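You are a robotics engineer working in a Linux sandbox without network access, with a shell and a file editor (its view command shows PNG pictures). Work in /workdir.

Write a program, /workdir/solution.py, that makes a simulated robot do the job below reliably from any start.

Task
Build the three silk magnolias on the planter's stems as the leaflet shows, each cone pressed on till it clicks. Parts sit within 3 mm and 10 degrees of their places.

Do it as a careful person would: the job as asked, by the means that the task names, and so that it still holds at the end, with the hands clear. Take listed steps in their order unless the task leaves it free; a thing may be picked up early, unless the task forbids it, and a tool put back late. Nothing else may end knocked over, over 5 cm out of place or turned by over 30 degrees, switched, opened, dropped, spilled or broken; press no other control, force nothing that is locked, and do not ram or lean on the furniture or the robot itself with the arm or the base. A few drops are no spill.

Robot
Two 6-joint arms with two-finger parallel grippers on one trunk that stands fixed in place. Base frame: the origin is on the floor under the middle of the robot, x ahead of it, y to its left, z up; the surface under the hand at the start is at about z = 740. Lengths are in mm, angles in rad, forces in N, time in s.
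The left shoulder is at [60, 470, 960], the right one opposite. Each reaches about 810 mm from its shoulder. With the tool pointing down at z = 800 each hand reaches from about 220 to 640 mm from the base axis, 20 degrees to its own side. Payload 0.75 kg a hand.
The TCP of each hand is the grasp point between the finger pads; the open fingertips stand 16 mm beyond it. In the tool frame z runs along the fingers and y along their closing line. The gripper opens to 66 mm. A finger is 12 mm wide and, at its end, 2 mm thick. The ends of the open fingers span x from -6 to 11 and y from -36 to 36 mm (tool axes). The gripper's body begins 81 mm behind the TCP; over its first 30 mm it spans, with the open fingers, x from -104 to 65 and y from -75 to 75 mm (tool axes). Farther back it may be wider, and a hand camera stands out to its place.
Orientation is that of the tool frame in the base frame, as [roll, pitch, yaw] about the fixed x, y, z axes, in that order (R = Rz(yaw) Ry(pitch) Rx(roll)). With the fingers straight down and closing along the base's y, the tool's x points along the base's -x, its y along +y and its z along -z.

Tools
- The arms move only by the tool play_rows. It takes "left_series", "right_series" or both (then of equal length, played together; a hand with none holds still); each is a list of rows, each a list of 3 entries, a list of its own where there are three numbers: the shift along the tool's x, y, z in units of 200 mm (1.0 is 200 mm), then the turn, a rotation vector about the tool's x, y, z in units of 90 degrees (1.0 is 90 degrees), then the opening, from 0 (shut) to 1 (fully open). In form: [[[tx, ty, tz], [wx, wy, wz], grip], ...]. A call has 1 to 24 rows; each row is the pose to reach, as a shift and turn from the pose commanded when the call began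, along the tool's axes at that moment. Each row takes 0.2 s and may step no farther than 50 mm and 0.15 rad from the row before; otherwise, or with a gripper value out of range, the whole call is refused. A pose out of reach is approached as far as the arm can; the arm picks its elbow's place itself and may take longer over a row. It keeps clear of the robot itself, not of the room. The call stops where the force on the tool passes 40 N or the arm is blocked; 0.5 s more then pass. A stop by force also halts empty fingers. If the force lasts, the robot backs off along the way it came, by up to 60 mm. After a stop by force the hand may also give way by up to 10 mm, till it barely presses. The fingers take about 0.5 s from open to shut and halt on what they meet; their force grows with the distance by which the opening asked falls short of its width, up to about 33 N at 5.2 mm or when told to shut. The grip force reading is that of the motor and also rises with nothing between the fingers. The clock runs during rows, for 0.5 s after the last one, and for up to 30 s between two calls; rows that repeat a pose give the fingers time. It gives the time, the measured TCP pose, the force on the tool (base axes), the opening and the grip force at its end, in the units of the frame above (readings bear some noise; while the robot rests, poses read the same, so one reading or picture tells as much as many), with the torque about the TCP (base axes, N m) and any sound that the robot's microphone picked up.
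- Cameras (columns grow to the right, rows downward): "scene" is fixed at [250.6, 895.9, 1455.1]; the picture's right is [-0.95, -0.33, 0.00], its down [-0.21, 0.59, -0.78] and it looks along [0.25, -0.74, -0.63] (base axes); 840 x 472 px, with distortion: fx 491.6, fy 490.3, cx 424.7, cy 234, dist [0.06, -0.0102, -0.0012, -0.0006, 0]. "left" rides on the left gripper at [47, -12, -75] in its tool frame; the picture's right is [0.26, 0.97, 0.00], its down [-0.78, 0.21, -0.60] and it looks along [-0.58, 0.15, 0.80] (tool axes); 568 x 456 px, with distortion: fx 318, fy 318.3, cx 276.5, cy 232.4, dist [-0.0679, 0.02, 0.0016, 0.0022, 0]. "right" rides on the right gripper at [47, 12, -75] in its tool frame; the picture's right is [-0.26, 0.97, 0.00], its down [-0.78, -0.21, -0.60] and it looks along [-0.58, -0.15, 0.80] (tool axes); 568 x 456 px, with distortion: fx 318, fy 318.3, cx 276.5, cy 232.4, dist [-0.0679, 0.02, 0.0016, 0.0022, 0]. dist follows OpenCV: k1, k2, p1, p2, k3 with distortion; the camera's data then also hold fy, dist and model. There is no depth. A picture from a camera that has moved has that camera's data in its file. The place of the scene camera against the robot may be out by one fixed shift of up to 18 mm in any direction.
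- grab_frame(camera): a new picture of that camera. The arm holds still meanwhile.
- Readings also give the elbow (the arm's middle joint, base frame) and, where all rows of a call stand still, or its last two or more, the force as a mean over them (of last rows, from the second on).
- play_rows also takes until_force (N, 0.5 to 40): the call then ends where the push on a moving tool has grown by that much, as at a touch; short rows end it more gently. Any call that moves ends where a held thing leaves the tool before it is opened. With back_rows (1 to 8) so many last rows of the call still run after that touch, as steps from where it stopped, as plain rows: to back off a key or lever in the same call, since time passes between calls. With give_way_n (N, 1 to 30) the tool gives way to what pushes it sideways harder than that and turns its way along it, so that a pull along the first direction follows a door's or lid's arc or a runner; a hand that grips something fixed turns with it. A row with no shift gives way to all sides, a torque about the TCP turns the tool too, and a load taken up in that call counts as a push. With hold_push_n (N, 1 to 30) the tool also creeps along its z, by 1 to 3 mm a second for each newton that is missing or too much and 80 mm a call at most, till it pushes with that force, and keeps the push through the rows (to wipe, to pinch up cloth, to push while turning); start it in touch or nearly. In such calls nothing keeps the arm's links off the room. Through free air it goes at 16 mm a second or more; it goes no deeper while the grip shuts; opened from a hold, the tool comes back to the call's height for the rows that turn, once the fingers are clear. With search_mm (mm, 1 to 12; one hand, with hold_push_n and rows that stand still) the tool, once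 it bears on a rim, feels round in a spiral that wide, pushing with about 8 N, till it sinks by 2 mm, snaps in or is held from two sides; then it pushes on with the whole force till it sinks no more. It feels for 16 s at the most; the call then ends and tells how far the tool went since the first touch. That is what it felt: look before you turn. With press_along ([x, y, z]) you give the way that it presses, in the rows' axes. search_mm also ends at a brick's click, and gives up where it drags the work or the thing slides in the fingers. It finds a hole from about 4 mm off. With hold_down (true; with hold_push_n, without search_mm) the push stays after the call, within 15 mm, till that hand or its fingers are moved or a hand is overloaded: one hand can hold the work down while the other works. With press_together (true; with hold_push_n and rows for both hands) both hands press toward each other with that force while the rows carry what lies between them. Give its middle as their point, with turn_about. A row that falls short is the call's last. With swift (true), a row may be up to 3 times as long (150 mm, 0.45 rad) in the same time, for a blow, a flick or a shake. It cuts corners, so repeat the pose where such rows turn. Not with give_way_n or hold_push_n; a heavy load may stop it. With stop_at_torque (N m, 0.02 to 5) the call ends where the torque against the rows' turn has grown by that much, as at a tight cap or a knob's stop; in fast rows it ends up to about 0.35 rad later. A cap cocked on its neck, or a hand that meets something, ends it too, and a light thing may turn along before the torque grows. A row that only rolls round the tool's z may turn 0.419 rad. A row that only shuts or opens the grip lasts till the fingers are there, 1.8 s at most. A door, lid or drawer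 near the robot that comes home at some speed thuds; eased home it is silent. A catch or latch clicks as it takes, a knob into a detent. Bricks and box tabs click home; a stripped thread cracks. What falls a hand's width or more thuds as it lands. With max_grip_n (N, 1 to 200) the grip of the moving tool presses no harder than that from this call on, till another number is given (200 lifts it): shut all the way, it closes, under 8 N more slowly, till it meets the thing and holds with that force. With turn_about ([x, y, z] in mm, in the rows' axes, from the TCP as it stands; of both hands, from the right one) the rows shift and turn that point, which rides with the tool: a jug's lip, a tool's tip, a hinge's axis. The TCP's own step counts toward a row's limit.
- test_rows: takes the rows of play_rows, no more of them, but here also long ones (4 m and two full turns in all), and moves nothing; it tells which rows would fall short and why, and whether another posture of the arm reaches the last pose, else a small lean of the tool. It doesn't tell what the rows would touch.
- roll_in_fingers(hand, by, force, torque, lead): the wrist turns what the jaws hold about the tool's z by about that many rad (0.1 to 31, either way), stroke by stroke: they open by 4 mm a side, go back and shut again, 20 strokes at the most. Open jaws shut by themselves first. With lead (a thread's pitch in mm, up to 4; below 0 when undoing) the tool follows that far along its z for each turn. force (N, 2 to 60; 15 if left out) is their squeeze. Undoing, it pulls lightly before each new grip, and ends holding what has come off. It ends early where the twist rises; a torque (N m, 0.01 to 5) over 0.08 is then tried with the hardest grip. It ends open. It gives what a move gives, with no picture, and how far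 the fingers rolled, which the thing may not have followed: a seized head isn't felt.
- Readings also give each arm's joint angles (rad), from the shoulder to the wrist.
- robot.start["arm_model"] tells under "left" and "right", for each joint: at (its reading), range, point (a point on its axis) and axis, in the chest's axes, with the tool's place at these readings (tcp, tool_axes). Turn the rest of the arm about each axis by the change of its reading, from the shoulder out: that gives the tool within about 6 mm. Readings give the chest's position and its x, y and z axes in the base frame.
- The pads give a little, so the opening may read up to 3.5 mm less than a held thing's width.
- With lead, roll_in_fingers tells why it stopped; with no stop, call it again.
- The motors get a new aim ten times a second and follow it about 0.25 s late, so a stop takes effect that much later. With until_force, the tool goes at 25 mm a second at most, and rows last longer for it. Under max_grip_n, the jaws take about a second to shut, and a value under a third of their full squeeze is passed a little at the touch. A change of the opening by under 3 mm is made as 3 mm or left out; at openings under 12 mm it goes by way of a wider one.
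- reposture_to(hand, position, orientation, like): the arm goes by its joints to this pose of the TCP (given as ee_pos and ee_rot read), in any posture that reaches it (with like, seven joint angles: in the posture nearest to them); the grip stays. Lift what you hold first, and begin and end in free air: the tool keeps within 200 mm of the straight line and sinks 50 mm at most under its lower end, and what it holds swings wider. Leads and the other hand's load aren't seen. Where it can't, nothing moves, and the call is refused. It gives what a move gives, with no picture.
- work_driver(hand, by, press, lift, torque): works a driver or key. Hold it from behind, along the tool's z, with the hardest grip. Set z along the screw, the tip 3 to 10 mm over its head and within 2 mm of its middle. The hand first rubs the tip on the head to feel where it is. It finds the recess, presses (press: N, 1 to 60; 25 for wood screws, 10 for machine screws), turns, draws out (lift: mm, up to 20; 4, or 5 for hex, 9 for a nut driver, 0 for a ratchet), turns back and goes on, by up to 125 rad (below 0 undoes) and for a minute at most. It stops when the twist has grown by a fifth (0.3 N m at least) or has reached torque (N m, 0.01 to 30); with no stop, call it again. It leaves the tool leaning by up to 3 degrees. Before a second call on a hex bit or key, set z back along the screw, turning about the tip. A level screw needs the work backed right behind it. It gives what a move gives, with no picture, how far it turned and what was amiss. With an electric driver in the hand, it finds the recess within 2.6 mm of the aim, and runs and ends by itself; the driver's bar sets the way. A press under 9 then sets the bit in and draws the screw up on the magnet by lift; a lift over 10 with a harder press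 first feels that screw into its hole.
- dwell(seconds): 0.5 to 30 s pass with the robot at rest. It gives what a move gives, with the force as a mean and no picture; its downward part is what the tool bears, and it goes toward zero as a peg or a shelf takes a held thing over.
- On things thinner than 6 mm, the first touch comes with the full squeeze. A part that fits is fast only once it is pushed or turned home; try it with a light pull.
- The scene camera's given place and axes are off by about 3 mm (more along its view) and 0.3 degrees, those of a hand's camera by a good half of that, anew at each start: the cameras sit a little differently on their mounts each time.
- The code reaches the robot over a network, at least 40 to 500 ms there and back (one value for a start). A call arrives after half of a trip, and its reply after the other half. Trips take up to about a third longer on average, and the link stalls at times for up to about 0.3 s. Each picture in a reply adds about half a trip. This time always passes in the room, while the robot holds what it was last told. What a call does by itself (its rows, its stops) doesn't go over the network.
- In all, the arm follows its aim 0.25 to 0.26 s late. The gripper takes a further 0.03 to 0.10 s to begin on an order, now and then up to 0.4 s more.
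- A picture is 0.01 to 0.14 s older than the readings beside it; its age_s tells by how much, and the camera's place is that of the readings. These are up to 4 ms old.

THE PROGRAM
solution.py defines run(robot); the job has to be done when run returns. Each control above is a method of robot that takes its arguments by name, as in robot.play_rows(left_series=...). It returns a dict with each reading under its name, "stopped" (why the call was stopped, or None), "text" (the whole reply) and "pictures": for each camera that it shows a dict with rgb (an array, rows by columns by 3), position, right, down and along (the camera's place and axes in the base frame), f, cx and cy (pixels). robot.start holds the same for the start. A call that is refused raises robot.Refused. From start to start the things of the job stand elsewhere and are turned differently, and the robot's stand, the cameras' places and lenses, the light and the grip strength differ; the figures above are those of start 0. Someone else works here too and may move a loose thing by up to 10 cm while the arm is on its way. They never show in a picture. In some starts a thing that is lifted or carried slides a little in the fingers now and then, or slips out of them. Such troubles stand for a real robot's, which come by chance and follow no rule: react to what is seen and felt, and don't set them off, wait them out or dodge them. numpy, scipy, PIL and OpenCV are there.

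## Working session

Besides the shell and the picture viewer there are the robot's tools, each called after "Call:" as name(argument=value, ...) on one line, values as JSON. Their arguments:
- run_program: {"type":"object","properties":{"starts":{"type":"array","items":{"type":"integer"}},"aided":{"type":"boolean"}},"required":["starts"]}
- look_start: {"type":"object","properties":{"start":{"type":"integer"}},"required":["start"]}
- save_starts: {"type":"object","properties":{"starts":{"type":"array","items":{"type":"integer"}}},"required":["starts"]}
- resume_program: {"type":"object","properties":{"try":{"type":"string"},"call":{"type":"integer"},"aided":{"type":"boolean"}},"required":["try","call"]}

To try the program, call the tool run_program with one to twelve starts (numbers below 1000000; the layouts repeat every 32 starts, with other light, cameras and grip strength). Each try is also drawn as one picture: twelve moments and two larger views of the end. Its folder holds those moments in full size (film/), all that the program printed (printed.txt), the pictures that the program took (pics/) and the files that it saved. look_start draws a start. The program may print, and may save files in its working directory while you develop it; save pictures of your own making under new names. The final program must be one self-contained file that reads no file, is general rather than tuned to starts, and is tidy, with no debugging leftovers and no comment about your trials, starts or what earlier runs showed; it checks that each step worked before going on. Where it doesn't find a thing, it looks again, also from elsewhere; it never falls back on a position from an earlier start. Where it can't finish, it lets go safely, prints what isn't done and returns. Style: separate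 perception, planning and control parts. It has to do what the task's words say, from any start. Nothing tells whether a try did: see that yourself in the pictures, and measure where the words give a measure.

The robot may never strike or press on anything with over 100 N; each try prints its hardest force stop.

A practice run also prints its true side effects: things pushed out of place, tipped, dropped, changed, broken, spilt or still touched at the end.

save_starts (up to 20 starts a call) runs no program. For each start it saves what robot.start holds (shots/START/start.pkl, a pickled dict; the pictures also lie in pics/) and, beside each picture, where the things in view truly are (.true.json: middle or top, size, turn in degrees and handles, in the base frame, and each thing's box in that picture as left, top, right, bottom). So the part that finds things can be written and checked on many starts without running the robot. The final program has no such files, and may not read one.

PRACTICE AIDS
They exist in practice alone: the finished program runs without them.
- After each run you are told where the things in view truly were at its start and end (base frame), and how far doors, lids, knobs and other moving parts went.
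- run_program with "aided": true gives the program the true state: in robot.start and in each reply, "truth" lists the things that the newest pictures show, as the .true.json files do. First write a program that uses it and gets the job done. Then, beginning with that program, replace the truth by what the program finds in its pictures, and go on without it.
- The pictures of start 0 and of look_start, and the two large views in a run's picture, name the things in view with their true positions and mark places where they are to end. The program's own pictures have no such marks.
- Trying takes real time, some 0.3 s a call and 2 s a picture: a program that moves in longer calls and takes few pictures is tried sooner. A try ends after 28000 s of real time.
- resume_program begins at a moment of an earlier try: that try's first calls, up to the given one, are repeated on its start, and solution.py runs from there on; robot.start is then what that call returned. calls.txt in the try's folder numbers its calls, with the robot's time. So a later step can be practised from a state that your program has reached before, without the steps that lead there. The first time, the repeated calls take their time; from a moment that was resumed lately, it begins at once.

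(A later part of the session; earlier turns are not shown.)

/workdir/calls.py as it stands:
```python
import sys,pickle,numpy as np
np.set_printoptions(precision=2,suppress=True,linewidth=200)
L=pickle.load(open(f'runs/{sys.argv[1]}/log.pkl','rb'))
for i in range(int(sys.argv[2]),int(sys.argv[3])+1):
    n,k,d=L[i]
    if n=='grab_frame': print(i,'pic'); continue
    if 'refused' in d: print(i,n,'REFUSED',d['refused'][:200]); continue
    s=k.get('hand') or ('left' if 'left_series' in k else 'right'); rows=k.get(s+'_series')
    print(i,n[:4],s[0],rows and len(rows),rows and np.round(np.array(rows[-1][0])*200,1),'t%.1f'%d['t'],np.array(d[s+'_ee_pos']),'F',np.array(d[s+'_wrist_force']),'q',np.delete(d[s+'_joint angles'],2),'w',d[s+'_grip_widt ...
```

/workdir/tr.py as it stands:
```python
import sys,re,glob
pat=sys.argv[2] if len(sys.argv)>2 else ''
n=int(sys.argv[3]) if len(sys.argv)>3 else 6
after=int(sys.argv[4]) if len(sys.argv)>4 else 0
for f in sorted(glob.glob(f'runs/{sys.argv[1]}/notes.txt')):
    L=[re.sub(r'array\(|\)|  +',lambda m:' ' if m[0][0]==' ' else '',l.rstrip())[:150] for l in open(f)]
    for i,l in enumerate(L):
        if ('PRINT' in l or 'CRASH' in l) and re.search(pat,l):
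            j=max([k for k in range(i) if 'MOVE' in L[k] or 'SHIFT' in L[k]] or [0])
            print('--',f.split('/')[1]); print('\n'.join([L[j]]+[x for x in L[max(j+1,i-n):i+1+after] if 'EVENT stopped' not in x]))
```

Call:
run_program(starts=[64,68,70,72,73,74,75,76,77,78,79,80])

```text
start 64: the program ran to its end; ended at 1043 s after 591 calls; force stops 0; side effects: none; picture: runs/024_start64/film.png
truly, at the start (base frame, mm): stem planter middle [612.0, 124.0, 847.0], turned 97.0 degrees; leaf pair middle [519.0, 245.0, 746.0], turned 89.0 degrees; wide petal ring middle [421.0, 451.0, 751.0], turned -94.0 degrees; narrow petal ring middle [391.0, -268.0, 756.0], turned -82.0 degrees; stamen ring middle [437.0, 129.0, 745.0], turned -171.0 degrees; leaf pair middle [590.0, -90.0, 746.0], turned -35.0 degrees; wide petal ring middle [368.0, 283.0, 751.0], turned 62.0 degrees; narrow petal ring middle [495.0, -246.0, 756.0], turned -7.0 degrees; stamen ring middle [398.0, 0.0, 745.0], turned -30.0 degrees; leaf pair middle [714.0, -249.0, 746.0], turned -125.0 degrees; wide petal ring middle [588.0, 425.0, 751.0], turned -160.0 degrees; narrow petal ring middle [399.0, -100.0, 756.0], turned -52.0 degrees; stamen ring middle [508.0, 130.0, 745.0], turned -80.0 degrees; flower cone middle [394.0, -186.0, 748.0], turned 179.0 degrees; flower cone middle [394.0, 140.0, 748.0], turned -50.0 degrees; flower cone middle [302.0, -269.0, 748.0], turned 89.0 degrees
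truly, at the end (base frame, mm): stem planter middle [578.0, 94.0, 847.0], turned 73.0 degrees; leaf pair middle [614.0, 213.0, 861.0], turned 70.0 degrees; wide petal ring middle [616.0, 213.0, 878.0], turned 10.0 degrees; narrow petal ring middle [541.0, -23.0, 895.0], turned 73.0 degrees; stamen ring middle [578.0, 94.0, 941.0], turned -180.0 degrees; leaf pair middle [578.0, 94.0, 906.0], turned 73.0 degrees; wide petal ring middle [577.0, 92.0, 923.0], turned -111.0 degrees; narrow petal ring middle [578.0, 95.0, 940.0], turned 72.0 degrees; stamen ring middle [541.0, -25.0, 896.0], turned 11.0 degrees; leaf pair middle [541.0, -24.0, 861.0], turned -108.0 degrees; wide petal ring middle [541.0, -26.0, 878.0], turned -108.0 degrees; narrow petal ring middle [615.0, 212.0, 895.0], turned -50.0 degrees; stamen ring middle [614.0, 212.0, 896.0], turned -112.0 degrees; flower cone middle [578.0, 94.0, 959.0], turned 96.0 degrees; flower cone middle [614.0, 212.0, 914.0], turned 76.0 degrees; flower cone middle [541.0, -24.0, 914.0], turned -103.0 degrees

start 68: the program ran to its end; ended at 833 s after 538 calls; force stops 0; side effects: none; picture: runs/024_start68/film.png
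truly, at the start (base frame, mm): stem planter middle [570.0, 82.0, 847.0], turned -79.0 degrees; leaf pair middle [526.0, 294.0, 746.0], turned -42.0 degrees; wide petal ring middle [361.0, 400.0, 751.0], turned 167.0 degrees; narrow petal ring middle [364.0, -255.0, 756.0], turned 15.0 degrees; stamen ring middle [443.0, 147.0, 745.0], turned 88.0 degrees; leaf pair middle [413.0, 18.0, 746.0], turned -11.0 degrees; wide petal ring middle [342.0, 228.0, 751.0], turned -155.0 degrees; narrow petal ring middle [518.0, -274.0, 756.0], turned 158.0 degrees; stamen ring middle [470.0, -114.0, 745.0], turned -174.0 degrees; leaf pair middle [677.0, -180.0, 746.0], turned -103.0 degrees; wide petal ring middle [563.0, 433.0, 751.0], turned -86.0 degrees; narrow petal ring middle [317.0, -144.0, 756.0], turned -75.0 degrees; stamen ring middle [537.0, -95.0, 745.0], turned -160.0 degrees; flower cone middle [306.0, -20.0, 748.0], turned -97.0 degrees; flower cone middle [296.0, 49.0, 748.0], turned 84.0 degrees; flower cone middle [464.0, -197.0, 748.0], turned -28.0 degrees
truly, at the end (base frame, mm): stem planter middle [571.0, 82.0, 847.0], turned -79.0 degrees; leaf pair middle [570.0, 81.0, 906.0], turned -78.0 degrees; wide petal ring middle [547.0, 201.0, 878.0], turned -79.0 degrees; narrow petal ring middle [594.0, -39.0, 895.0], turned 159.0 degrees; stamen ring middle [546.0, 203.0, 896.0], turned -8.0 degrees; leaf pair middle [546.0, 203.0, 861.0], turned -78.0 degrees; wide petal ring middle [572.0, 83.0, 923.0], turned 48.0 degrees; narrow petal ring middle [570.0, 81.0, 940.0], turned -135.0 degrees; stamen ring middle [595.0, -40.0, 896.0], turned 136.0 degrees; leaf pair middle [596.0, -40.0, 861.0], turned -79.0 degrees; wide petal ring middle [594.0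, -39.0, 878.0], turned 159.0 degrees; narrow petal ring middle [547.0, 202.0, 895.0], turned -77.0 degrees; stamen ring middle [571.0, 82.0, 941.0], turned 120.0 degrees; flower cone middle [571.0, 82.0, 959.0], turned -122.0 degrees; flower cone middle [546.0, 203.0, 914.0], turned 82.0 degrees; flower cone middle [595.0, -40.0, 914.0], turned -114.0 degrees

start 70: the program ran to its end; ended at 1072 s after 635 calls; force stops 0; side effects: none; picture: runs/024_start70/film.png
truly, at the start (base frame, mm): stem planter middle [523.0, 117.0, 847.0], turned 91.0 degrees; leaf pair middle [629.0, 257.0, 746.0], turned 119.0 degrees; wide petal ring middle [388.0, 446.0, 751.0], turned 89.0 degrees; narrow petal ring middle [378.0, -180.0, 756.0], turned 22.0 degrees; stamen ring middle [446.0, -12.0, 745.0], turned -35.0 degrees; leaf pair middle [521.0, -124.0, 746.0], turned 100.0 degrees; wide petal ring middle [362.0, 296.0, 751.0], turned -9.0 degrees; narrow petal ring middle [726.0, -260.0, 756.0], turned -74.0 degrees; stamen ring middle [306.0, -10.0, 745.0], turned -28.0 degrees; leaf pair middle [626.0, -208.0, 746.0], turned -84.0 degrees; wide petal ring middle [546.0, 433.0, 751.0], turned -8.0 degrees; narrow petal ring middle [407.0, 159.0, 756.0], turned -156.0 degrees; stamen ring middle [430.0, 37.0, 745.0], turned 98.0 degrees; flower cone middle [385.0, -17.0, 748.0], turned 117.0 degrees; flower cone middle [619.0, 52.0, 748.0], turned -30.0 degrees; flower cone middle [447.0, -285.0, 748.0], turned -41.0 degrees
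truly, at the end (base frame, mm): stem planter middle [451.0, 92.0, 847.0], turned 106.0 degrees; leaf pair middle [418.0, 211.0, 861.0], turned 104.0 degrees; wide petal ring middle [417.0, 209.0, 878.0], turned -136.0 degrees; narrow petal ring middle [485.0, -29.0, 895.0], turned -72.0 degrees; stamen ring middle [485.0, -28.0, 896.0], turned 72.0 degrees; leaf pair middle [485.0, -28.0, 861.0], turned 106.0 degrees; wide petal ring middle [453.0, 93.0, 923.0], turned 44.0 degrees; narrow petal ring middle [453.0, 91.0, 940.0], turned -14.0 degrees; stamen ring middle [451.0, 91.0, 941.0], turned 51.0 degrees; leaf pair middle [451.0, 92.0, 906.0], turned -76.0 degrees; wide petal ring middle [483.0, -29.0, 878.0], turned -137.0 degrees; narrow petal ring middle [419.0, 211.0, 895.0], turned -16.0 degrees; stamen ring middle [418.0, 210.0, 896.0], turned 72.0 degrees; flower cone middle [418.0, 211.0, 914.0], turned 68.0 degrees; flower cone middle [451.0, 92.0, 959.0], turned -178.0 degrees; flower cone middle [484.0, -28.0, 914.0], turned -76.0 degrees
411 the pink narrow petal ring sits too far askew in the fingers
587 the cone or its neighbours lie otherwise than planned

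start 72: the program ran to its end; ended at 841 s after 499 calls; force stops 0; side effects: none; picture: runs/024_start72/film.png
truly, at the start (base frame, mm): stem planter middle [572.0, 67.0, 847.0], turned -89.0 degrees; leaf pair middle [506.0, 343.0, 746.0], turned 0.0 degrees; wide petal ring middle [367.0, 432.0, 751.0], turned -99.0 degrees; narrow petal ring middle [315.0, -264.0, 756.0], turned -110.0 degrees; stamen ring middle [496.0, -16.0, 745.0], turned 172.0 degrees; leaf pair middle [513.0, -212.0, 746.0], turned -5.0 degrees; wide petal ring middle [396.0, 239.0, 751.0], turned 86.0 degrees; narrow petal ring middle [446.0, -312.0, 756.0], turned -104.0 degrees; stamen ring middle [378.0, 51.0, 745.0], turned -40.0 degrees; leaf pair middle [660.0, -235.0, 746.0], turned 120.0 degrees; wide petal ring middle [570.0, 438.0, 751.0], turned -101.0 degrees; narrow petal ring middle [349.0, -134.0, 756.0], turned 12.0 degrees; stamen ring middle [475.0, 71.0, 745.0], turned 85.0 degrees; flower cone middle [446.0, -150.0, 748.0], turned -35.0 degrees; flower cone middle [277.0, -57.0, 748.0], turned 153.0 degrees; flower cone middle [396.0, -11.0, 748.0], turned -112.0 degrees
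truly, at the end (base frame, mm): stem planter middle [572.0, 67.0, 847.0], turned -89.0 degrees; leaf pair middle [570.0, 191.0, 861.0], turned 91.0 degrees; wide petal ring middle [572.0, 192.0, 878.0], turned 30.0 degrees; narrow petal ring middle [575.0, -55.0, 895.0], turned 88.0 degrees; stamen ring middle [572.0, 67.0, 941.0], turned 139.0 degrees; leaf pair middle [572.0, 67.0, 906.0], turned -90.0 degrees; wide petal ring middle [574.0, 66.0, 923.0], turned -29.0 degrees; narrow petal ring middle [572.0, 66.0, 940.0], turned -89.0 degrees; stamen ring middle [570.0, 191.0, 896.0], turned 31.0 degrees; leaf pair middle [575.0, -57.0, 861.0], turned 92.0 degrees; wide petal ring middle [575.0, -59.0, 878.0], turned -88.0 degrees; narrow petal ring middle [571.0, 191.0, 895.0], turned 31.0 degrees; stamen ring middle [575.0, -57.0, 896.0], turned 117.0 degrees; flower cone middle [574.0, -57.0, 914.0], turned -107.0 degrees; flower cone middle [572.0, 67.0, 959.0], turned 144.0 degrees; flower cone middle [570.0, 191.0, 914.0], turned 65.0 degrees

start 73: the program ran to its end; ended at 864 s after 540 calls; force stops 0; side effects: none; picture: runs/024_start73/film.png
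truly, at the start (base frame, mm): stem planter middle [526.0, -18.0, 847.0], turned -89.0 degrees; leaf pair middle [521.0, 205.0, 746.0], turned 140.0 degrees; wide petal ring middle [324.0, 339.0, 751.0], turned 175.0 degrees; narrow petal ring middle [389.0, -375.0, 756.0], turned 88.0 degrees; stamen ring middle [441.0, -28.0, 745.0], turned 133.0 degrees; leaf pair middle [472.0, -270.0, 746.0], turned 5.0 degrees; wide petal ring middle [352.0, 190.0, 751.0], turned -56.0 degrees; narrow petal ring middle [508.0, -369.0, 756.0], turned -13.0 degrees; stamen ring middle [438.0, -135.0, 745.0], turned 108.0 degrees; leaf pair middle [762.0, -382.0, 746.0], turned -41.0 degrees; wide petal ring middle [506.0, 339.0, 751.0], turned -99.0 degrees; narrow petal ring middle [340.0, -228.0, 756.0], turned 143.0 degrees; stamen ring middle [553.0, -199.0, 745.0], turned 80.0 degrees; flower cone middle [324.0, -36.0, 748.0], turned -55.0 degrees; flower cone middle [651.0, -288.0, 748.0], turned -40.0 degrees; flower cone middle [323.0, 14.0, 748.0], turned -14.0 degrees
truly, at the end (base frame, mm): stem planter middle [526.0, -18.0, 847.0], turned -89.0 degrees; leaf pair middle [524.0, 106.0, 861.0], turned 89.0 degrees; wide petal ring middle [526.0, 105.0, 878.0], turned -32.0 degrees; narrow petal ring middle [529.0, -142.0, 895.0], turned -27.0 degrees; stamen ring middle [524.0, 105.0, 896.0], turned 78.0 degrees; leaf pair middle [528.0, -142.0, 861.0], turned -88.0 degrees; wide petal ring middle [525.0, -17.0, 923.0], turned 149.0 degrees; narrow petal ring middle [525.0, -19.0, 940.0], turned -152.0 degrees; stamen ring middle [526.0, -18.0, 941.0], turned 178.0 degrees; leaf pair middle [526.0, -18.0, 906.0], turned -90.0 degrees; wide petal ring middle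 [526.0, -143.0, 878.0], turned -147.0 degrees; narrow petal ring middle [525.0, 104.0, 895.0], turned -90.0 degrees; stamen ring middle [528.0, -142.0, 896.0], turned 96.0 degrees; flower cone middle [527.0, -142.0, 914.0], turned -77.0 degrees; flower cone middle [526.0, -18.0, 959.0], turned -136.0 degrees; flower cone middle [524.0, 106.0, 914.0], turned 65.0 degrees
252 the narrow petal ring isn't where it was

start 74: the program ran to its end; ended at 971 s after 544 calls; force stops 0; side effects: none; picture: runs/024_start74/film.png
truly, at the start (base frame, mm): stem planter middle [568.0, -78.0, 847.0], turned -108.0 degrees; leaf pair middle [501.0, 184.0, 746.0], turned -151.0 degrees; wide petal ring middle [456.0, 335.0, 751.0], turned -86.0 degrees; narrow petal ring middle [340.0, -423.0, 756.0], turned 49.0 degrees; stamen ring middle [368.0, -108.0, 745.0], turned -98.0 degrees; leaf pair middle [425.0, 58.0, 746.0], turned 100.0 degrees; wide petal ring middle [314.0, 168.0, 751.0], turned -13.0 degrees; narrow petal ring middle [502.0, -336.0, 756.0], turned -130.0 degrees; stamen ring middle [522.0, 102.0, 745.0], turned 142.0 degrees; leaf pair middle [751.0, -337.0, 746.0], turned -133.0 degrees; wide petal ring middle [588.0, 352.0, 751.0], turned -179.0 degrees; narrow petal ring middle [326.0, -231.0, 756.0], turned -1.0 degrees; stamen ring middle [600.0, 127.0, 745.0], turned -102.0 degrees; flower cone middle [369.0, 49.0, 748.0], turned 105.0 degrees; flower cone middle [333.0, -312.0, 748.0], turned -54.0 degrees; flower cone middle [309.0, -91.0, 748.0], turned -63.0 degrees
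truly, at the end (base frame, mm): stem planter middle [551.0, -68.0, 847.0], turned -100.0 degrees; leaf pair middle [571.0, 55.0, 861.0], turned 80.0 degrees; wide petal ring middle [572.0, 56.0, 878.0], turned 80.0 degrees; narrow petal ring middle [572.0, 53.0, 895.0], turned -99.0 degrees; stamen ring middle [530.0, -190.0, 896.0], turned 45.0 degrees; leaf pair middle [530.0, -189.0, 861.0], turned 81.0 degrees; wide petal ring middle [552.0, -68.0, 923.0], turned -45.0 degrees; narrow petal ring middle [550.0, -66.0, 940.0], turned 136.0 degrees; stamen ring middle [551.0, -67.0, 941.0], turned 38.0 degrees; leaf pair middle [551.0, -67.0, 906.0], turned -100.0 degrees; wide petal ring middle [530.0, -188.0, 878.0], turned 81.0 degrees; narrow petal ring middle [529.0, -190.0, 895.0], turned -161.0 degrees; stamen ring middle [572.0, 54.0, 896.0], turned -96.0 degrees; flower cone middle [572.0, 55.0, 914.0], turned 132.0 degrees; flower cone middle [530.0, -190.0, 914.0], turned -78.0 degrees; flower cone middle [551.0, -68.0, 959.0], turned -167.0 degrees

start 75: the program ran to its end; ended at 851 s after 523 calls; force stops 0; side effects: none; picture: runs/024_start75/film.png
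truly, at the start (base frame, mm): stem planter middle [531.0, 17.0, 847.0], turned -91.0 degrees; leaf pair middle [524.0, 237.0, 746.0], turned -3.0 degrees; wide petal ring middle [402.0, 335.0, 751.0], turned -85.0 degrees; narrow petal ring middle [335.0, -323.0, 756.0], turned -122.0 degrees; stamen ring middle [635.0, 160.0, 745.0], turned -112.0 degrees; leaf pair middle [610.0, -251.0, 746.0], turned 3.0 degrees; wide petal ring middle [333.0, 198.0, 751.0], turned 79.0 degrees; narrow petal ring middle [481.0, -363.0, 756.0], turned -158.0 degrees; stamen ring middle [425.0, 190.0, 745.0], turned -25.0 degrees; leaf pair middle [621.0, -364.0, 746.0], turned -116.0 degrees; wide petal ring middle [665.0, 338.0, 751.0], turned -73.0 degrees; narrow petal ring middle [375.0, -49.0, 756.0], turned -83.0 degrees; stamen ring middle [453.0, 128.0, 745.0], turned 72.0 degrees; flower cone middle [627.0, -34.0, 748.0], turned 0.0 degrees; flower cone middle [452.0, -213.0, 748.0], turned 155.0 degrees; flower cone middle [391.0, -130.0, 748.0], turned 157.0 degrees
truly, at the end (base frame, mm): stem planter middle [492.0, 15.0, 847.0], turned -107.0 degrees; leaf pair middle [529.0, 133.0, 861.0], turned 71.0 degrees; wide petal ring middle [529.0, 134.0, 878.0], turned 71.0 degrees; narrow petal ring middle [454.0, -103.0, 895.0], turned 130.0 degrees; stamen ring middle [529.0, 133.0, 896.0], turned -108.0 degrees; leaf pair middle [455.0, -104.0, 861.0], turned 74.0 degrees; wide petal ring middle [491.0, 13.0, 923.0], turned -108.0 degrees; narrow petal ring middle [492.0, 16.0, 940.0], turned 73.0 degrees; stamen ring middle [455.0, -104.0, 896.0], turned -93.0 degrees; leaf pair middle [492.0, 15.0, 906.0], turned -107.0 degrees; wide petal ring middle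 [456.0, -105.0, 878.0], turned -46.0 degrees; narrow petal ring middle [529.0, 132.0, 895.0], turned -108.0 degrees; stamen ring middle [492.0, 15.0, 941.0], turned 40.0 degrees; flower cone middle [455.0, -104.0, 914.0], turned -80.0 degrees; flower cone middle [492.0, 15.0, 959.0], turned -179.0 degrees; flower cone middle [529.0, 133.0, 914.0], turned 99.0 degrees

start 76: the program ran to its end; ended at 985 s after 562 calls; force stops 0; side effects: none; picture: runs/024_start76/film.png
truly, at the start (base frame, mm): stem planter middle [578.0, -69.0, 847.0], turned -80.0 degrees; leaf pair middle [602.0, 161.0, 746.0], turned 118.0 degrees; wide petal ring middle [402.0, 338.0, 751.0], turned -92.0 degrees; narrow petal ring middle [400.0, -416.0, 756.0], turned -88.0 degrees; stamen ring middle [453.0, 33.0, 745.0], turned -62.0 degrees; leaf pair middle [734.0, -253.0, 746.0], turned 123.0 degrees; wide petal ring middle [405.0, 191.0, 751.0], turned -67.0 degrees; narrow petal ring middle [551.0, -378.0, 756.0], turned 20.0 degrees; stamen ring middle [437.0, -126.0, 745.0], turned 131.0 degrees; leaf pair middle [647.0, -344.0, 746.0], turned -86.0 degrees; wide petal ring middle [545.0, 318.0, 751.0], turned -90.0 degrees; narrow petal ring middle [379.0, -300.0, 756.0], turned 41.0 degrees; stamen ring middle [333.0, -134.0, 745.0], turned 32.0 degrees; flower cone middle [422.0, 83.0, 748.0], turned -59.0 degrees; flower cone middle [465.0, -242.0, 748.0], turned -27.0 degrees; flower cone middle [473.0, -302.0, 748.0], turned 86.0 degrees
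truly, at the end (base frame, mm): stem planter middle [578.0, -69.0, 847.0], turned -80.0 degrees; leaf pair middle [558.0, 53.0, 861.0], turned 99.0 degrees; wide petal ring middle [560.0, 54.0, 878.0], turned 37.0 degrees; narrow petal ring middle [557.0, 54.0, 895.0], turned 159.0 degrees; stamen ring middle [558.0, 53.0, 896.0], turned -101.0 degrees; leaf pair middle [600.0, -191.0, 861.0], turned 101.0 degrees; wide petal ring middle [580.0, -68.0, 923.0], turned 40.0 degrees; narrow petal ring middle [578.0, -67.0, 940.0], turned 103.0 degrees; stamen ring middle [579.0, -69.0, 941.0], turned -175.0 degrees; leaf pair middle [579.0, -68.0, 906.0], turned -80.0 degrees; wide petal ring middle [600.0, -193.0, 878.0], turned -77.0 degrees; narrow petal ring middle [598.0, -192.0, 895.0], turned -137.0 degrees; stamen ring middle [598.0, -191.0, 896.0], turned -144.0 degrees; flower cone middle [599.0, -191.0, 914.0], turned -124.0 degrees; flower cone middle [558.0, 53.0, 914.0], turned 83.0 degrees; flower cone middle [578.0, -69.0, 959.0], turned 172.0 degrees
315 the narrow petal ring isn't where it was

start 77: the program ran to its end; ended at 1196 s after 672 calls; force stops 0; side effects: none; picture: runs/024_start77/film.png
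truly, at the start (base frame, mm): stem planter middle [550.0, 125.0, 847.0], turned -93.0 degrees; leaf pair middle [681.0, 291.0, 746.0], turned -37.0 degrees; wide petal ring middle [461.0, 479.0, 751.0], turned -101.0 degrees; narrow petal ring middle [434.0, -226.0, 756.0], turned -55.0 degrees; stamen ring middle [348.0, 460.0, 745.0], turned 64.0 degrees; leaf pair middle [537.0, -105.0, 746.0], turned 23.0 degrees; wide petal ring middle [371.0, 328.0, 751.0], turned -99.0 degrees; narrow petal ring middle [557.0, -200.0, 756.0], turned -180.0 degrees; stamen ring middle [404.0, 98.0, 745.0], turned -88.0 degrees; leaf pair middle [712.0, -271.0, 746.0], turned -140.0 degrees; wide petal ring middle [633.0, 466.0, 751.0], turned -180.0 degrees; narrow petal ring middle [367.0, -37.0, 756.0], turned 49.0 degrees; stamen ring middle [425.0, 211.0, 745.0], turned -56.0 degrees; flower cone middle [669.0, 119.0, 748.0], turned -101.0 degrees; flower cone middle [665.0, 193.0, 748.0], turned 142.0 degrees; flower cone middle [449.0, 42.0, 748.0], turned -66.0 degrees
truly, at the end (base frame, mm): stem planter middle [510.0, 129.0, 847.0], turned -76.0 degrees; leaf pair middle [480.0, 249.0, 861.0], turned -77.0 degrees; wide petal ring middle [481.0, 250.0, 878.0], turned 45.0 degrees; narrow petal ring middle [540.0, 10.0, 895.0], turned 106.0 degrees; stamen ring middle [480.0, 249.0, 896.0], turned -166.0 degrees; leaf pair middle [542.0, 9.0, 861.0], turned 106.0 degrees; wide petal ring middle [511.0, 127.0, 923.0], turned -76.0 degrees; narrow petal ring middle [510.0, 129.0, 940.0], turned -138.0 degrees; stamen ring middle [542.0, 9.0, 896.0], turned -93.0 degrees; leaf pair middle [510.0, 128.0, 906.0], turned -80.0 degrees; wide petal ring middle [540.0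, 8.0, 878.0], turned -132.0 degrees; narrow petal ring middle [480.0, 249.0, 895.0], turned 46.0 degrees; stamen ring middle [510.0, 128.0, 942.0], turned -133.0 degrees; flower cone middle [513.0, 147.0, 947.0], turned -178.0 degrees; flower cone middle [479.0, 249.0, 914.0], turned 83.0 degrees; flower cone middle [541.0, 9.0, 914.0], turned -138.0 degrees
578 the cone has shifted in the fingers
579 the left arm was stopped: stopped in row 9 (left hand): the held thing left the tool; the commanded pose is now the measured one
672 Not done: stem 2 still lacks: cone

start 78: the program ran to its end; ended at 967 s after 551 calls; force stops 0; side effects: none; picture: runs/024_start78/film.png
truly, at the start (base frame, mm): stem planter middle [513.0, -22.0, 847.0], turned -5.0 degrees; leaf pair middle [552.0, 298.0, 746.0], turned 20.0 degrees; wide petal ring middle [393.0, 437.0, 751.0], turned -100.0 degrees; narrow petal ring middle [305.0, -248.0, 756.0], turned 40.0 degrees; stamen ring middle [595.0, 213.0, 745.0], turned 92.0 degrees; leaf pair middle [433.0, -133.0, 746.0], turned 167.0 degrees; wide petal ring middle [373.0, 253.0, 751.0], turned 101.0 degrees; narrow petal ring middle [439.0, -255.0, 756.0], turned 15.0 degrees; stamen ring middle [357.0, 89.0, 745.0], turned -28.0 degrees; leaf pair middle [625.0, -236.0, 746.0], turned -56.0 degrees; wide petal ring middle [630.0, 433.0, 751.0], turned -148.0 degrees; narrow petal ring middle [296.0, -73.0, 756.0], turned -2.0 degrees; stamen ring middle [586.0, 84.0, 745.0], turned -172.0 degrees; flower cone middle [287.0, 132.0, 748.0], turned 49.0 degrees; flower cone middle [643.0, 213.0, 748.0], turned 179.0 degrees; flower cone middle [494.0, 92.0, 748.0], turned -101.0 degrees
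truly, at the end (base frame, mm): stem planter middle [472.0, -34.0, 847.0], turned -23.0 degrees; leaf pair middle [472.0, -35.0, 906.0], turned -24.0 degrees; wide petal ring middle [360.0, 15.0, 878.0], turned 33.0 degrees; narrow petal ring middle [357.0, 14.0, 895.0], turned -147.0 degrees; stamen ring middle [358.0, 13.0, 896.0], turned 105.0 degrees; leaf pair middle [586.0, -83.0, 861.0], turned 158.0 degrees; wide petal ring middle [472.0, -36.0, 923.0], turned -83.0 degrees; narrow petal ring middle [471.0, -35.0, 940.0], turned -145.0 degrees; stamen ring middle [472.0, -35.0, 941.0], turned -9.0 degrees; leaf pair middle [358.0, 14.0, 861.0], turned -24.0 degrees; wide petal ring middle [588.0, -82.0, 878.0], turned 38.0 degrees; narrow petal ring middle [587.0, -84.0, 895.0], turned -85.0 degrees; stamen ring middle [586.0, -83.0, 896.0], turned 44.0 degrees; flower cone middle [358.0, 14.0, 914.0], turned -164.0 degrees; flower cone middle [472.0, -34.0, 959.0], turned 99.0 degrees; flower cone middle [586.0, -83.0, 914.0], turned -131.0 degrees

start 79: the program ran to its end; ended at 862 s after 504 calls; force stops 0; side effects: none; picture: runs/024_start79/film.png
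truly, at the start (base frame, mm): stem planter middle [568.0, 239.0, 847.0], turned -104.0 degrees; leaf pair middle [559.0, 418.0, 746.0], turned 0.0 degrees; wide petal ring middle [341.0, 537.0, 751.0], turned 86.0 degrees; narrow petal ring middle [359.0, -128.0, 756.0], turned -28.0 degrees; stamen ring middle [354.0, 212.0, 745.0], turned -82.0 degrees; leaf pair middle [603.0, -9.0, 746.0], turned -22.0 degrees; wide petal ring middle [374.0, 383.0, 751.0], turned 112.0 degrees; narrow petal ring middle [480.0, -142.0, 756.0], turned -3.0 degrees; stamen ring middle [491.0, 50.0, 745.0], turned -80.0 degrees; leaf pair middle [635.0, -142.0, 746.0], turned 8.0 degrees; wide petal ring middle [626.0, 524.0, 751.0], turned -106.0 degrees; narrow petal ring middle [325.0, 53.0, 756.0], turned 92.0 degrees; stamen ring middle [266.0, -25.0, 745.0], turned -64.0 degrees; flower cone middle [455.0, 192.0, 748.0], turned 87.0 degrees; flower cone middle [398.0, 183.0, 748.0], turned -141.0 degrees; flower cone middle [429.0, 0.0, 748.0], turned 146.0 degrees
truly, at the end (base frame, mm): stem planter middle [568.0, 239.0, 847.0], turned -104.0 degrees; leaf pair middle [539.0, 119.0, 861.0], turned 77.0 degrees; wide petal ring middle [596.0, 359.0, 878.0], turned -165.0 degrees; narrow petal ring middle [540.0, 119.0, 895.0], turned 17.0 degrees; stamen ring middle [598.0, 359.0, 896.0], turned 116.0 degrees; leaf pair middle [598.0, 360.0, 861.0], turned -105.0 degrees; wide petal ring middle [569.0, 238.0, 923.0], turned -45.0 degrees; narrow petal ring middle [570.0, 240.0, 940.0], turned 14.0 degrees; stamen ring middle [568.0, 240.0, 941.0], turned -140.0 degrees; leaf pair middle [568.0, 239.0, 906.0], turned 76.0 degrees; wide petal ring middle [539.0,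 117.0, 878.0], turned -103.0 degrees; narrow petal ring middle [597.0, 359.0, 895.0], turned -162.0 degrees; stamen ring middle [539.0, 119.0, 896.0], turned 64.0 degrees; flower cone middle [568.0, 239.0, 959.0], turned -166.0 degrees; flower cone middle [598.0, 360.0, 914.0], turned 88.0 degrees; flower cone middle [539.0, 119.0, 914.0], turned -157.0 degrees
168 the wide petal ring isn't where it was
467 the cone has shifted in the fingers

start 80: the program ran to its end; ended at 1064 s after 590 calls; force stops 0; side effects: none; picture: runs/024_start80/film.png
truly, at the start (base frame, mm): stem planter middle [538.0, 155.0, 847.0], turned 80.0 degrees; leaf pair middle [626.0, 398.0, 746.0], turned -122.0 degrees; wide petal ring middle [315.0, 435.0, 751.0], turned -180.0 degrees; narrow petal ring middle [501.0, -170.0, 756.0], turned -163.0 degrees; stamen ring middle [299.0, 96.0, 745.0], turned -30.0 degrees; leaf pair middle [619.0, -81.0, 746.0], turned 80.0 degrees; wide petal ring middle [357.0, 257.0, 751.0], turned -74.0 degrees; narrow petal ring middle [492.0, -288.0, 756.0], turned -64.0 degrees; stamen ring middle [382.0, 34.0, 745.0], turned -63.0 degrees; leaf pair middle [642.0, -212.0, 746.0], turned -156.0 degrees; wide petal ring middle [465.0, 434.0, 751.0], turned 95.0 degrees; narrow petal ring middle [376.0, -171.0, 756.0], turned 93.0 degrees; stamen ring middle [312.0, -12.0, 745.0], turned -60.0 degrees; flower cone middle [488.0, 341.0, 748.0], turned -24.0 degrees; flower cone middle [381.0, 114.0, 748.0], turned 63.0 degrees; flower cone middle [417.0, -44.0, 748.0], turned -18.0 degrees
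truly, at the end (base frame, mm): stem planter middle [538.0, 154.0, 847.0], turned 80.0 degrees; leaf pair middle [560.0, 276.0, 861.0], turned -105.0 degrees; wide petal ring middle [561.0, 275.0, 878.0], turned -47.0 degrees; narrow petal ring middle [560.0, 275.0, 895.0], turned -105.0 degrees; stamen ring middle [560.0, 276.0, 896.0], turned 160.0 degrees; leaf pair middle [537.0, 154.0, 906.0], turned 77.0 degrees; wide petal ring middle [536.0, 156.0, 923.0], turned 136.0 degrees; narrow petal ring middle [539.0, 154.0, 940.0], turned -45.0 degrees; stamen ring middle [538.0, 154.0, 941.0], turned -113.0 degrees; leaf pair middle [515.0, 32.0, 861.0], turned 79.0 degrees; wide petal ring middle [515.0, 31.0, 878.0], turned -101.0 degrees; narrow petal ring middle [514.0, 32.0, 895.0], turned -155.0 degrees; stamen ring middle [515.0, 33.0, 896.0], turned 41.0 degrees; flower cone middle [538.0, 154.0, 959.0], turned -172.0 degrees; flower cone middle [560.0, 276.0, 914.0], turned 58.0 degrees; flower cone middle [515.0, 33.0, 914.0], turned -84.0 degrees
89 the fingers missed the leaf pair
92 the leaf pair isn't where it was
```

```bash
cd /workdir; export OMP_NUM_THREADS=1 OPENBLAS_NUM_THREADS=1; python3 tr.py '024_start77' shifted 14 20; python3 calls.py 024_start77 560 585
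```

```text
-- 024_start77
564 914 MOVE cone [561. 439.] left [ 0. -40.] -> 0 2.7
566 920 pinS [ 0.2 -0.3]
569 926 refind ([0.7, 2.1], '-1'
573 932 grip 13.7 [561.4 441.8 750.6]
575 934 hold ([-0.4, -0. , -0.2], '4.4' w 13.7
578 942 hold ([-3.2, -0.1, -1.8], '8.9' w 11.8
578 942 PRINT the cone has shifted in the fingers
579 946 PRINT the left arm was stopped: stopped in row 9 (left hand: the held thing left the tool; the commanded pose is now the measured one
585 957 look left [ 633. 304. 1075.] missing [('cone', False, 1]
587 963 look left [ 290. 171. 1058.] missing [('cone', False, 1]
589 969 look left [ 548. 331. 1079.] missing [('cone', False, 1]
591 974 look left [ 231. 275. 1057.] missing [('cone', False, 1]
593 980 look left [ 564. 575. 1080.] missing [('cone', False, 1]
595 986 look left [ 154. 47. 1078.] missing [('cone', False, 1]
597 993 look left [ 656. 446. 1080.] missing [('cone', False, 1]
600 1002 look left [ 178. -41. 1078.] missing [('cone', False, 1]
602 1008 look left [ 369. 543. 1080.] missing [('cone', False, 1]
604 1015 look left [ 558. 462. 1077.] missing [('cone', False, 1]
606 1020 look left [ 359. 74. 1058.] missing [('cone', False, 1]
608 1025 look left [ 547. 330. 1079.] missing [('cone', False, 1]
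611 1032 look left [ 302. 41. 1141.] missing [('cone', False, 1]
614 1040 look left [ 625. 308. 1079.] missing [('cone', False, 1]
614 1040 planter 4 [506.63 130.08 1.83] 264 0.84 []
616 1045 look left [ 656. 446. 1079.] missing [('cone', False, 1]
618 1052 look left [ 154. 45. 1077.] missing [('cone', False, 1]
620 1058 look left [ 476. 560. 1139.] missing [('cone', False, 1]
560 play l 6 [-16.   -6.9  56.3] t909.0 [565.3 434.4 770.6] F [1.2 0.4 2.9] q [ 0.2   0.83  1.3  -0.37  1.11 -1.09] w 13.7   
561 play l 5 [-4.8  4.   7.8] t910.6 [565.3 433.7 758.8] F [-11.8   3.1   4.3] q [ 0.2   0.85  1.29 -0.36  1.09 -1.08] w 13.7   
562 play l 1 [ 1.3  3.3 -6.9] t911.4 [566.  433.7 759. ] F [-6.9  0.9 -1. ] q [ 0.2   0.85  1.29 -0.37  1.09 -1.08] w 13.7   
563 play l 1 [0. 0. 0.] t912.4 [566.9 434.1 759.3] F [-0.2 -0.7 -0.6] q [ 0.2   0.85  1.29 -0.37  1.09 -1.07] w 26.6   
564 play l 7 [ 20.4   6.2 -61.9] t914.4 [569.2 433.6 814.6] F [-0.4  0.5 -6.7] q [ 0.2   0.76  1.26 -0.35  1.2  -1.12] w 26.6   
565 play l 23 [-237.7  -97.6 -251.7] t919.8 [498.9 119.3 989.4] F [ 2.  -1.4  4.5] q [ 0.95  0.62  1.13 -0.92  1.35 -1.47] w 49.6   
566 pic
567 play l 24 [   9.1 -262.2  273.2] t925.4 [567.9 447.8 817.1] F [2.2 0.  3.7] q [-0.21  0.76  1.39  0.76  1.18 -2.03] w 49.6   
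568 play l 2 [ 2.6 -0.9  2.9] t926.4 [567.3 447.8 813.3] F [2.4 0.9 3.2] q [-0.21  0.77  1.39  0.76  1.17 -2.04] w 49.6   
569 pic
570 play l 6 [26.2  5.7 27.3] t928.5 [567.1 450.3 772. ] F [-9.8 -1.7  3.8] q [-0.21  0.86  1.38  0.78  1.12 -2.1 ] w 26.6   
571 play l 5 [ 7.8 -0.7 12. ] t930.1 [568.1 450.  758.7] F [-11.8  -2.3   4.1] q [-0.21  0.89  1.36  0.78  1.11 -2.11] w 26.6   
572 play l 2 [ 1.6 -3.8  0.9] t931.0 [565.9 450.3 757.8] F [-10.5  -2.6   4.5] q [-0.21  0.89  1.36  0.77  1.12 -2.11] w 26.6   
573 play l 1 [0. 0. 0.] t932.0 [566.1 450.3 757.8] F [-8.7 -1.4  4.4] q [-0.21  0.89  1.36  0.77  1.12 -2.12] w 13.7   
574 play l 7 [-42.9   2.  -52.4] t934.0 [566.7 450.3 812.9] F [12.3  2.9 -6. ] q [-0.21  0.78  1.36  0.74  1.2  -2.04] w 13.7   
575 pic
576 play l 24 [-341.3  -66.6   16.3] t939.8 [ 520.8  169.9 1021.5] F [-10.9  11.3  -4.3] q [ 0.79  0.59  0.95 -0.62  1.49 -1.66] w 11.8   
577 play l 9 [-62.2  22.4  -1.4] t942.2 [499.8 119.2 992.6] F [ 0.5 -1.7  4.2] q [ 0.94  0.62  1.09 -0.84  1.36 -1.52] w 11.8   
578 pic
579 play l 24 [ 143.6 -279.9   94.1] t945.5 [ 523.6  196.3 1013.1] F [ 1.7 -2.   1.4] q [ 0.74  0.6   0.96 -0.58  1.54 -1.73] w 0.0 stopped in row 9 (left hand): the held thing left the tool;   
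580 play l 1 [  7.7  -0.4 -11.7] t946.3 [ 523.6  195.6 1014.1] F [ 0.4  0.6 -5.6] q [ 0.74  0.6   0.95 -0.58  1.54 -1.73] w 0.0   
581 play l 1 [0. 0. 0.] t947.3 [ 523.5  195.7 1015.8] F [ 7.9 -6.8 -1.3] q [ 0.74  0.59  0.95 -0.58  1.54 -1.73] w 27.0   
582 repo l None None t950.0 [ 522.8  195.8 1015.3] F [ 13.2 -11.7   3.3] q [ 0.74  0.59  0.96 -0.58  1.54 -1.73] w 27.0   
583 play l 24 [98.1  0.4 83.6] t955.4 [ 619.2  279.4 1005.9] F [-12.9   2.5  -2.7] q [0.14 0.69 0.84 0.6  1.38 1.66] w 65.9   
584 play l 7 [-19.9  -2.9  11.5] t957.4 [627.  287.9 986.2] F [ 7.7 -0.3  3.8] q [0.1  0.7  0.92 0.69 1.31 1.81] w 65.9   
585 pic
```

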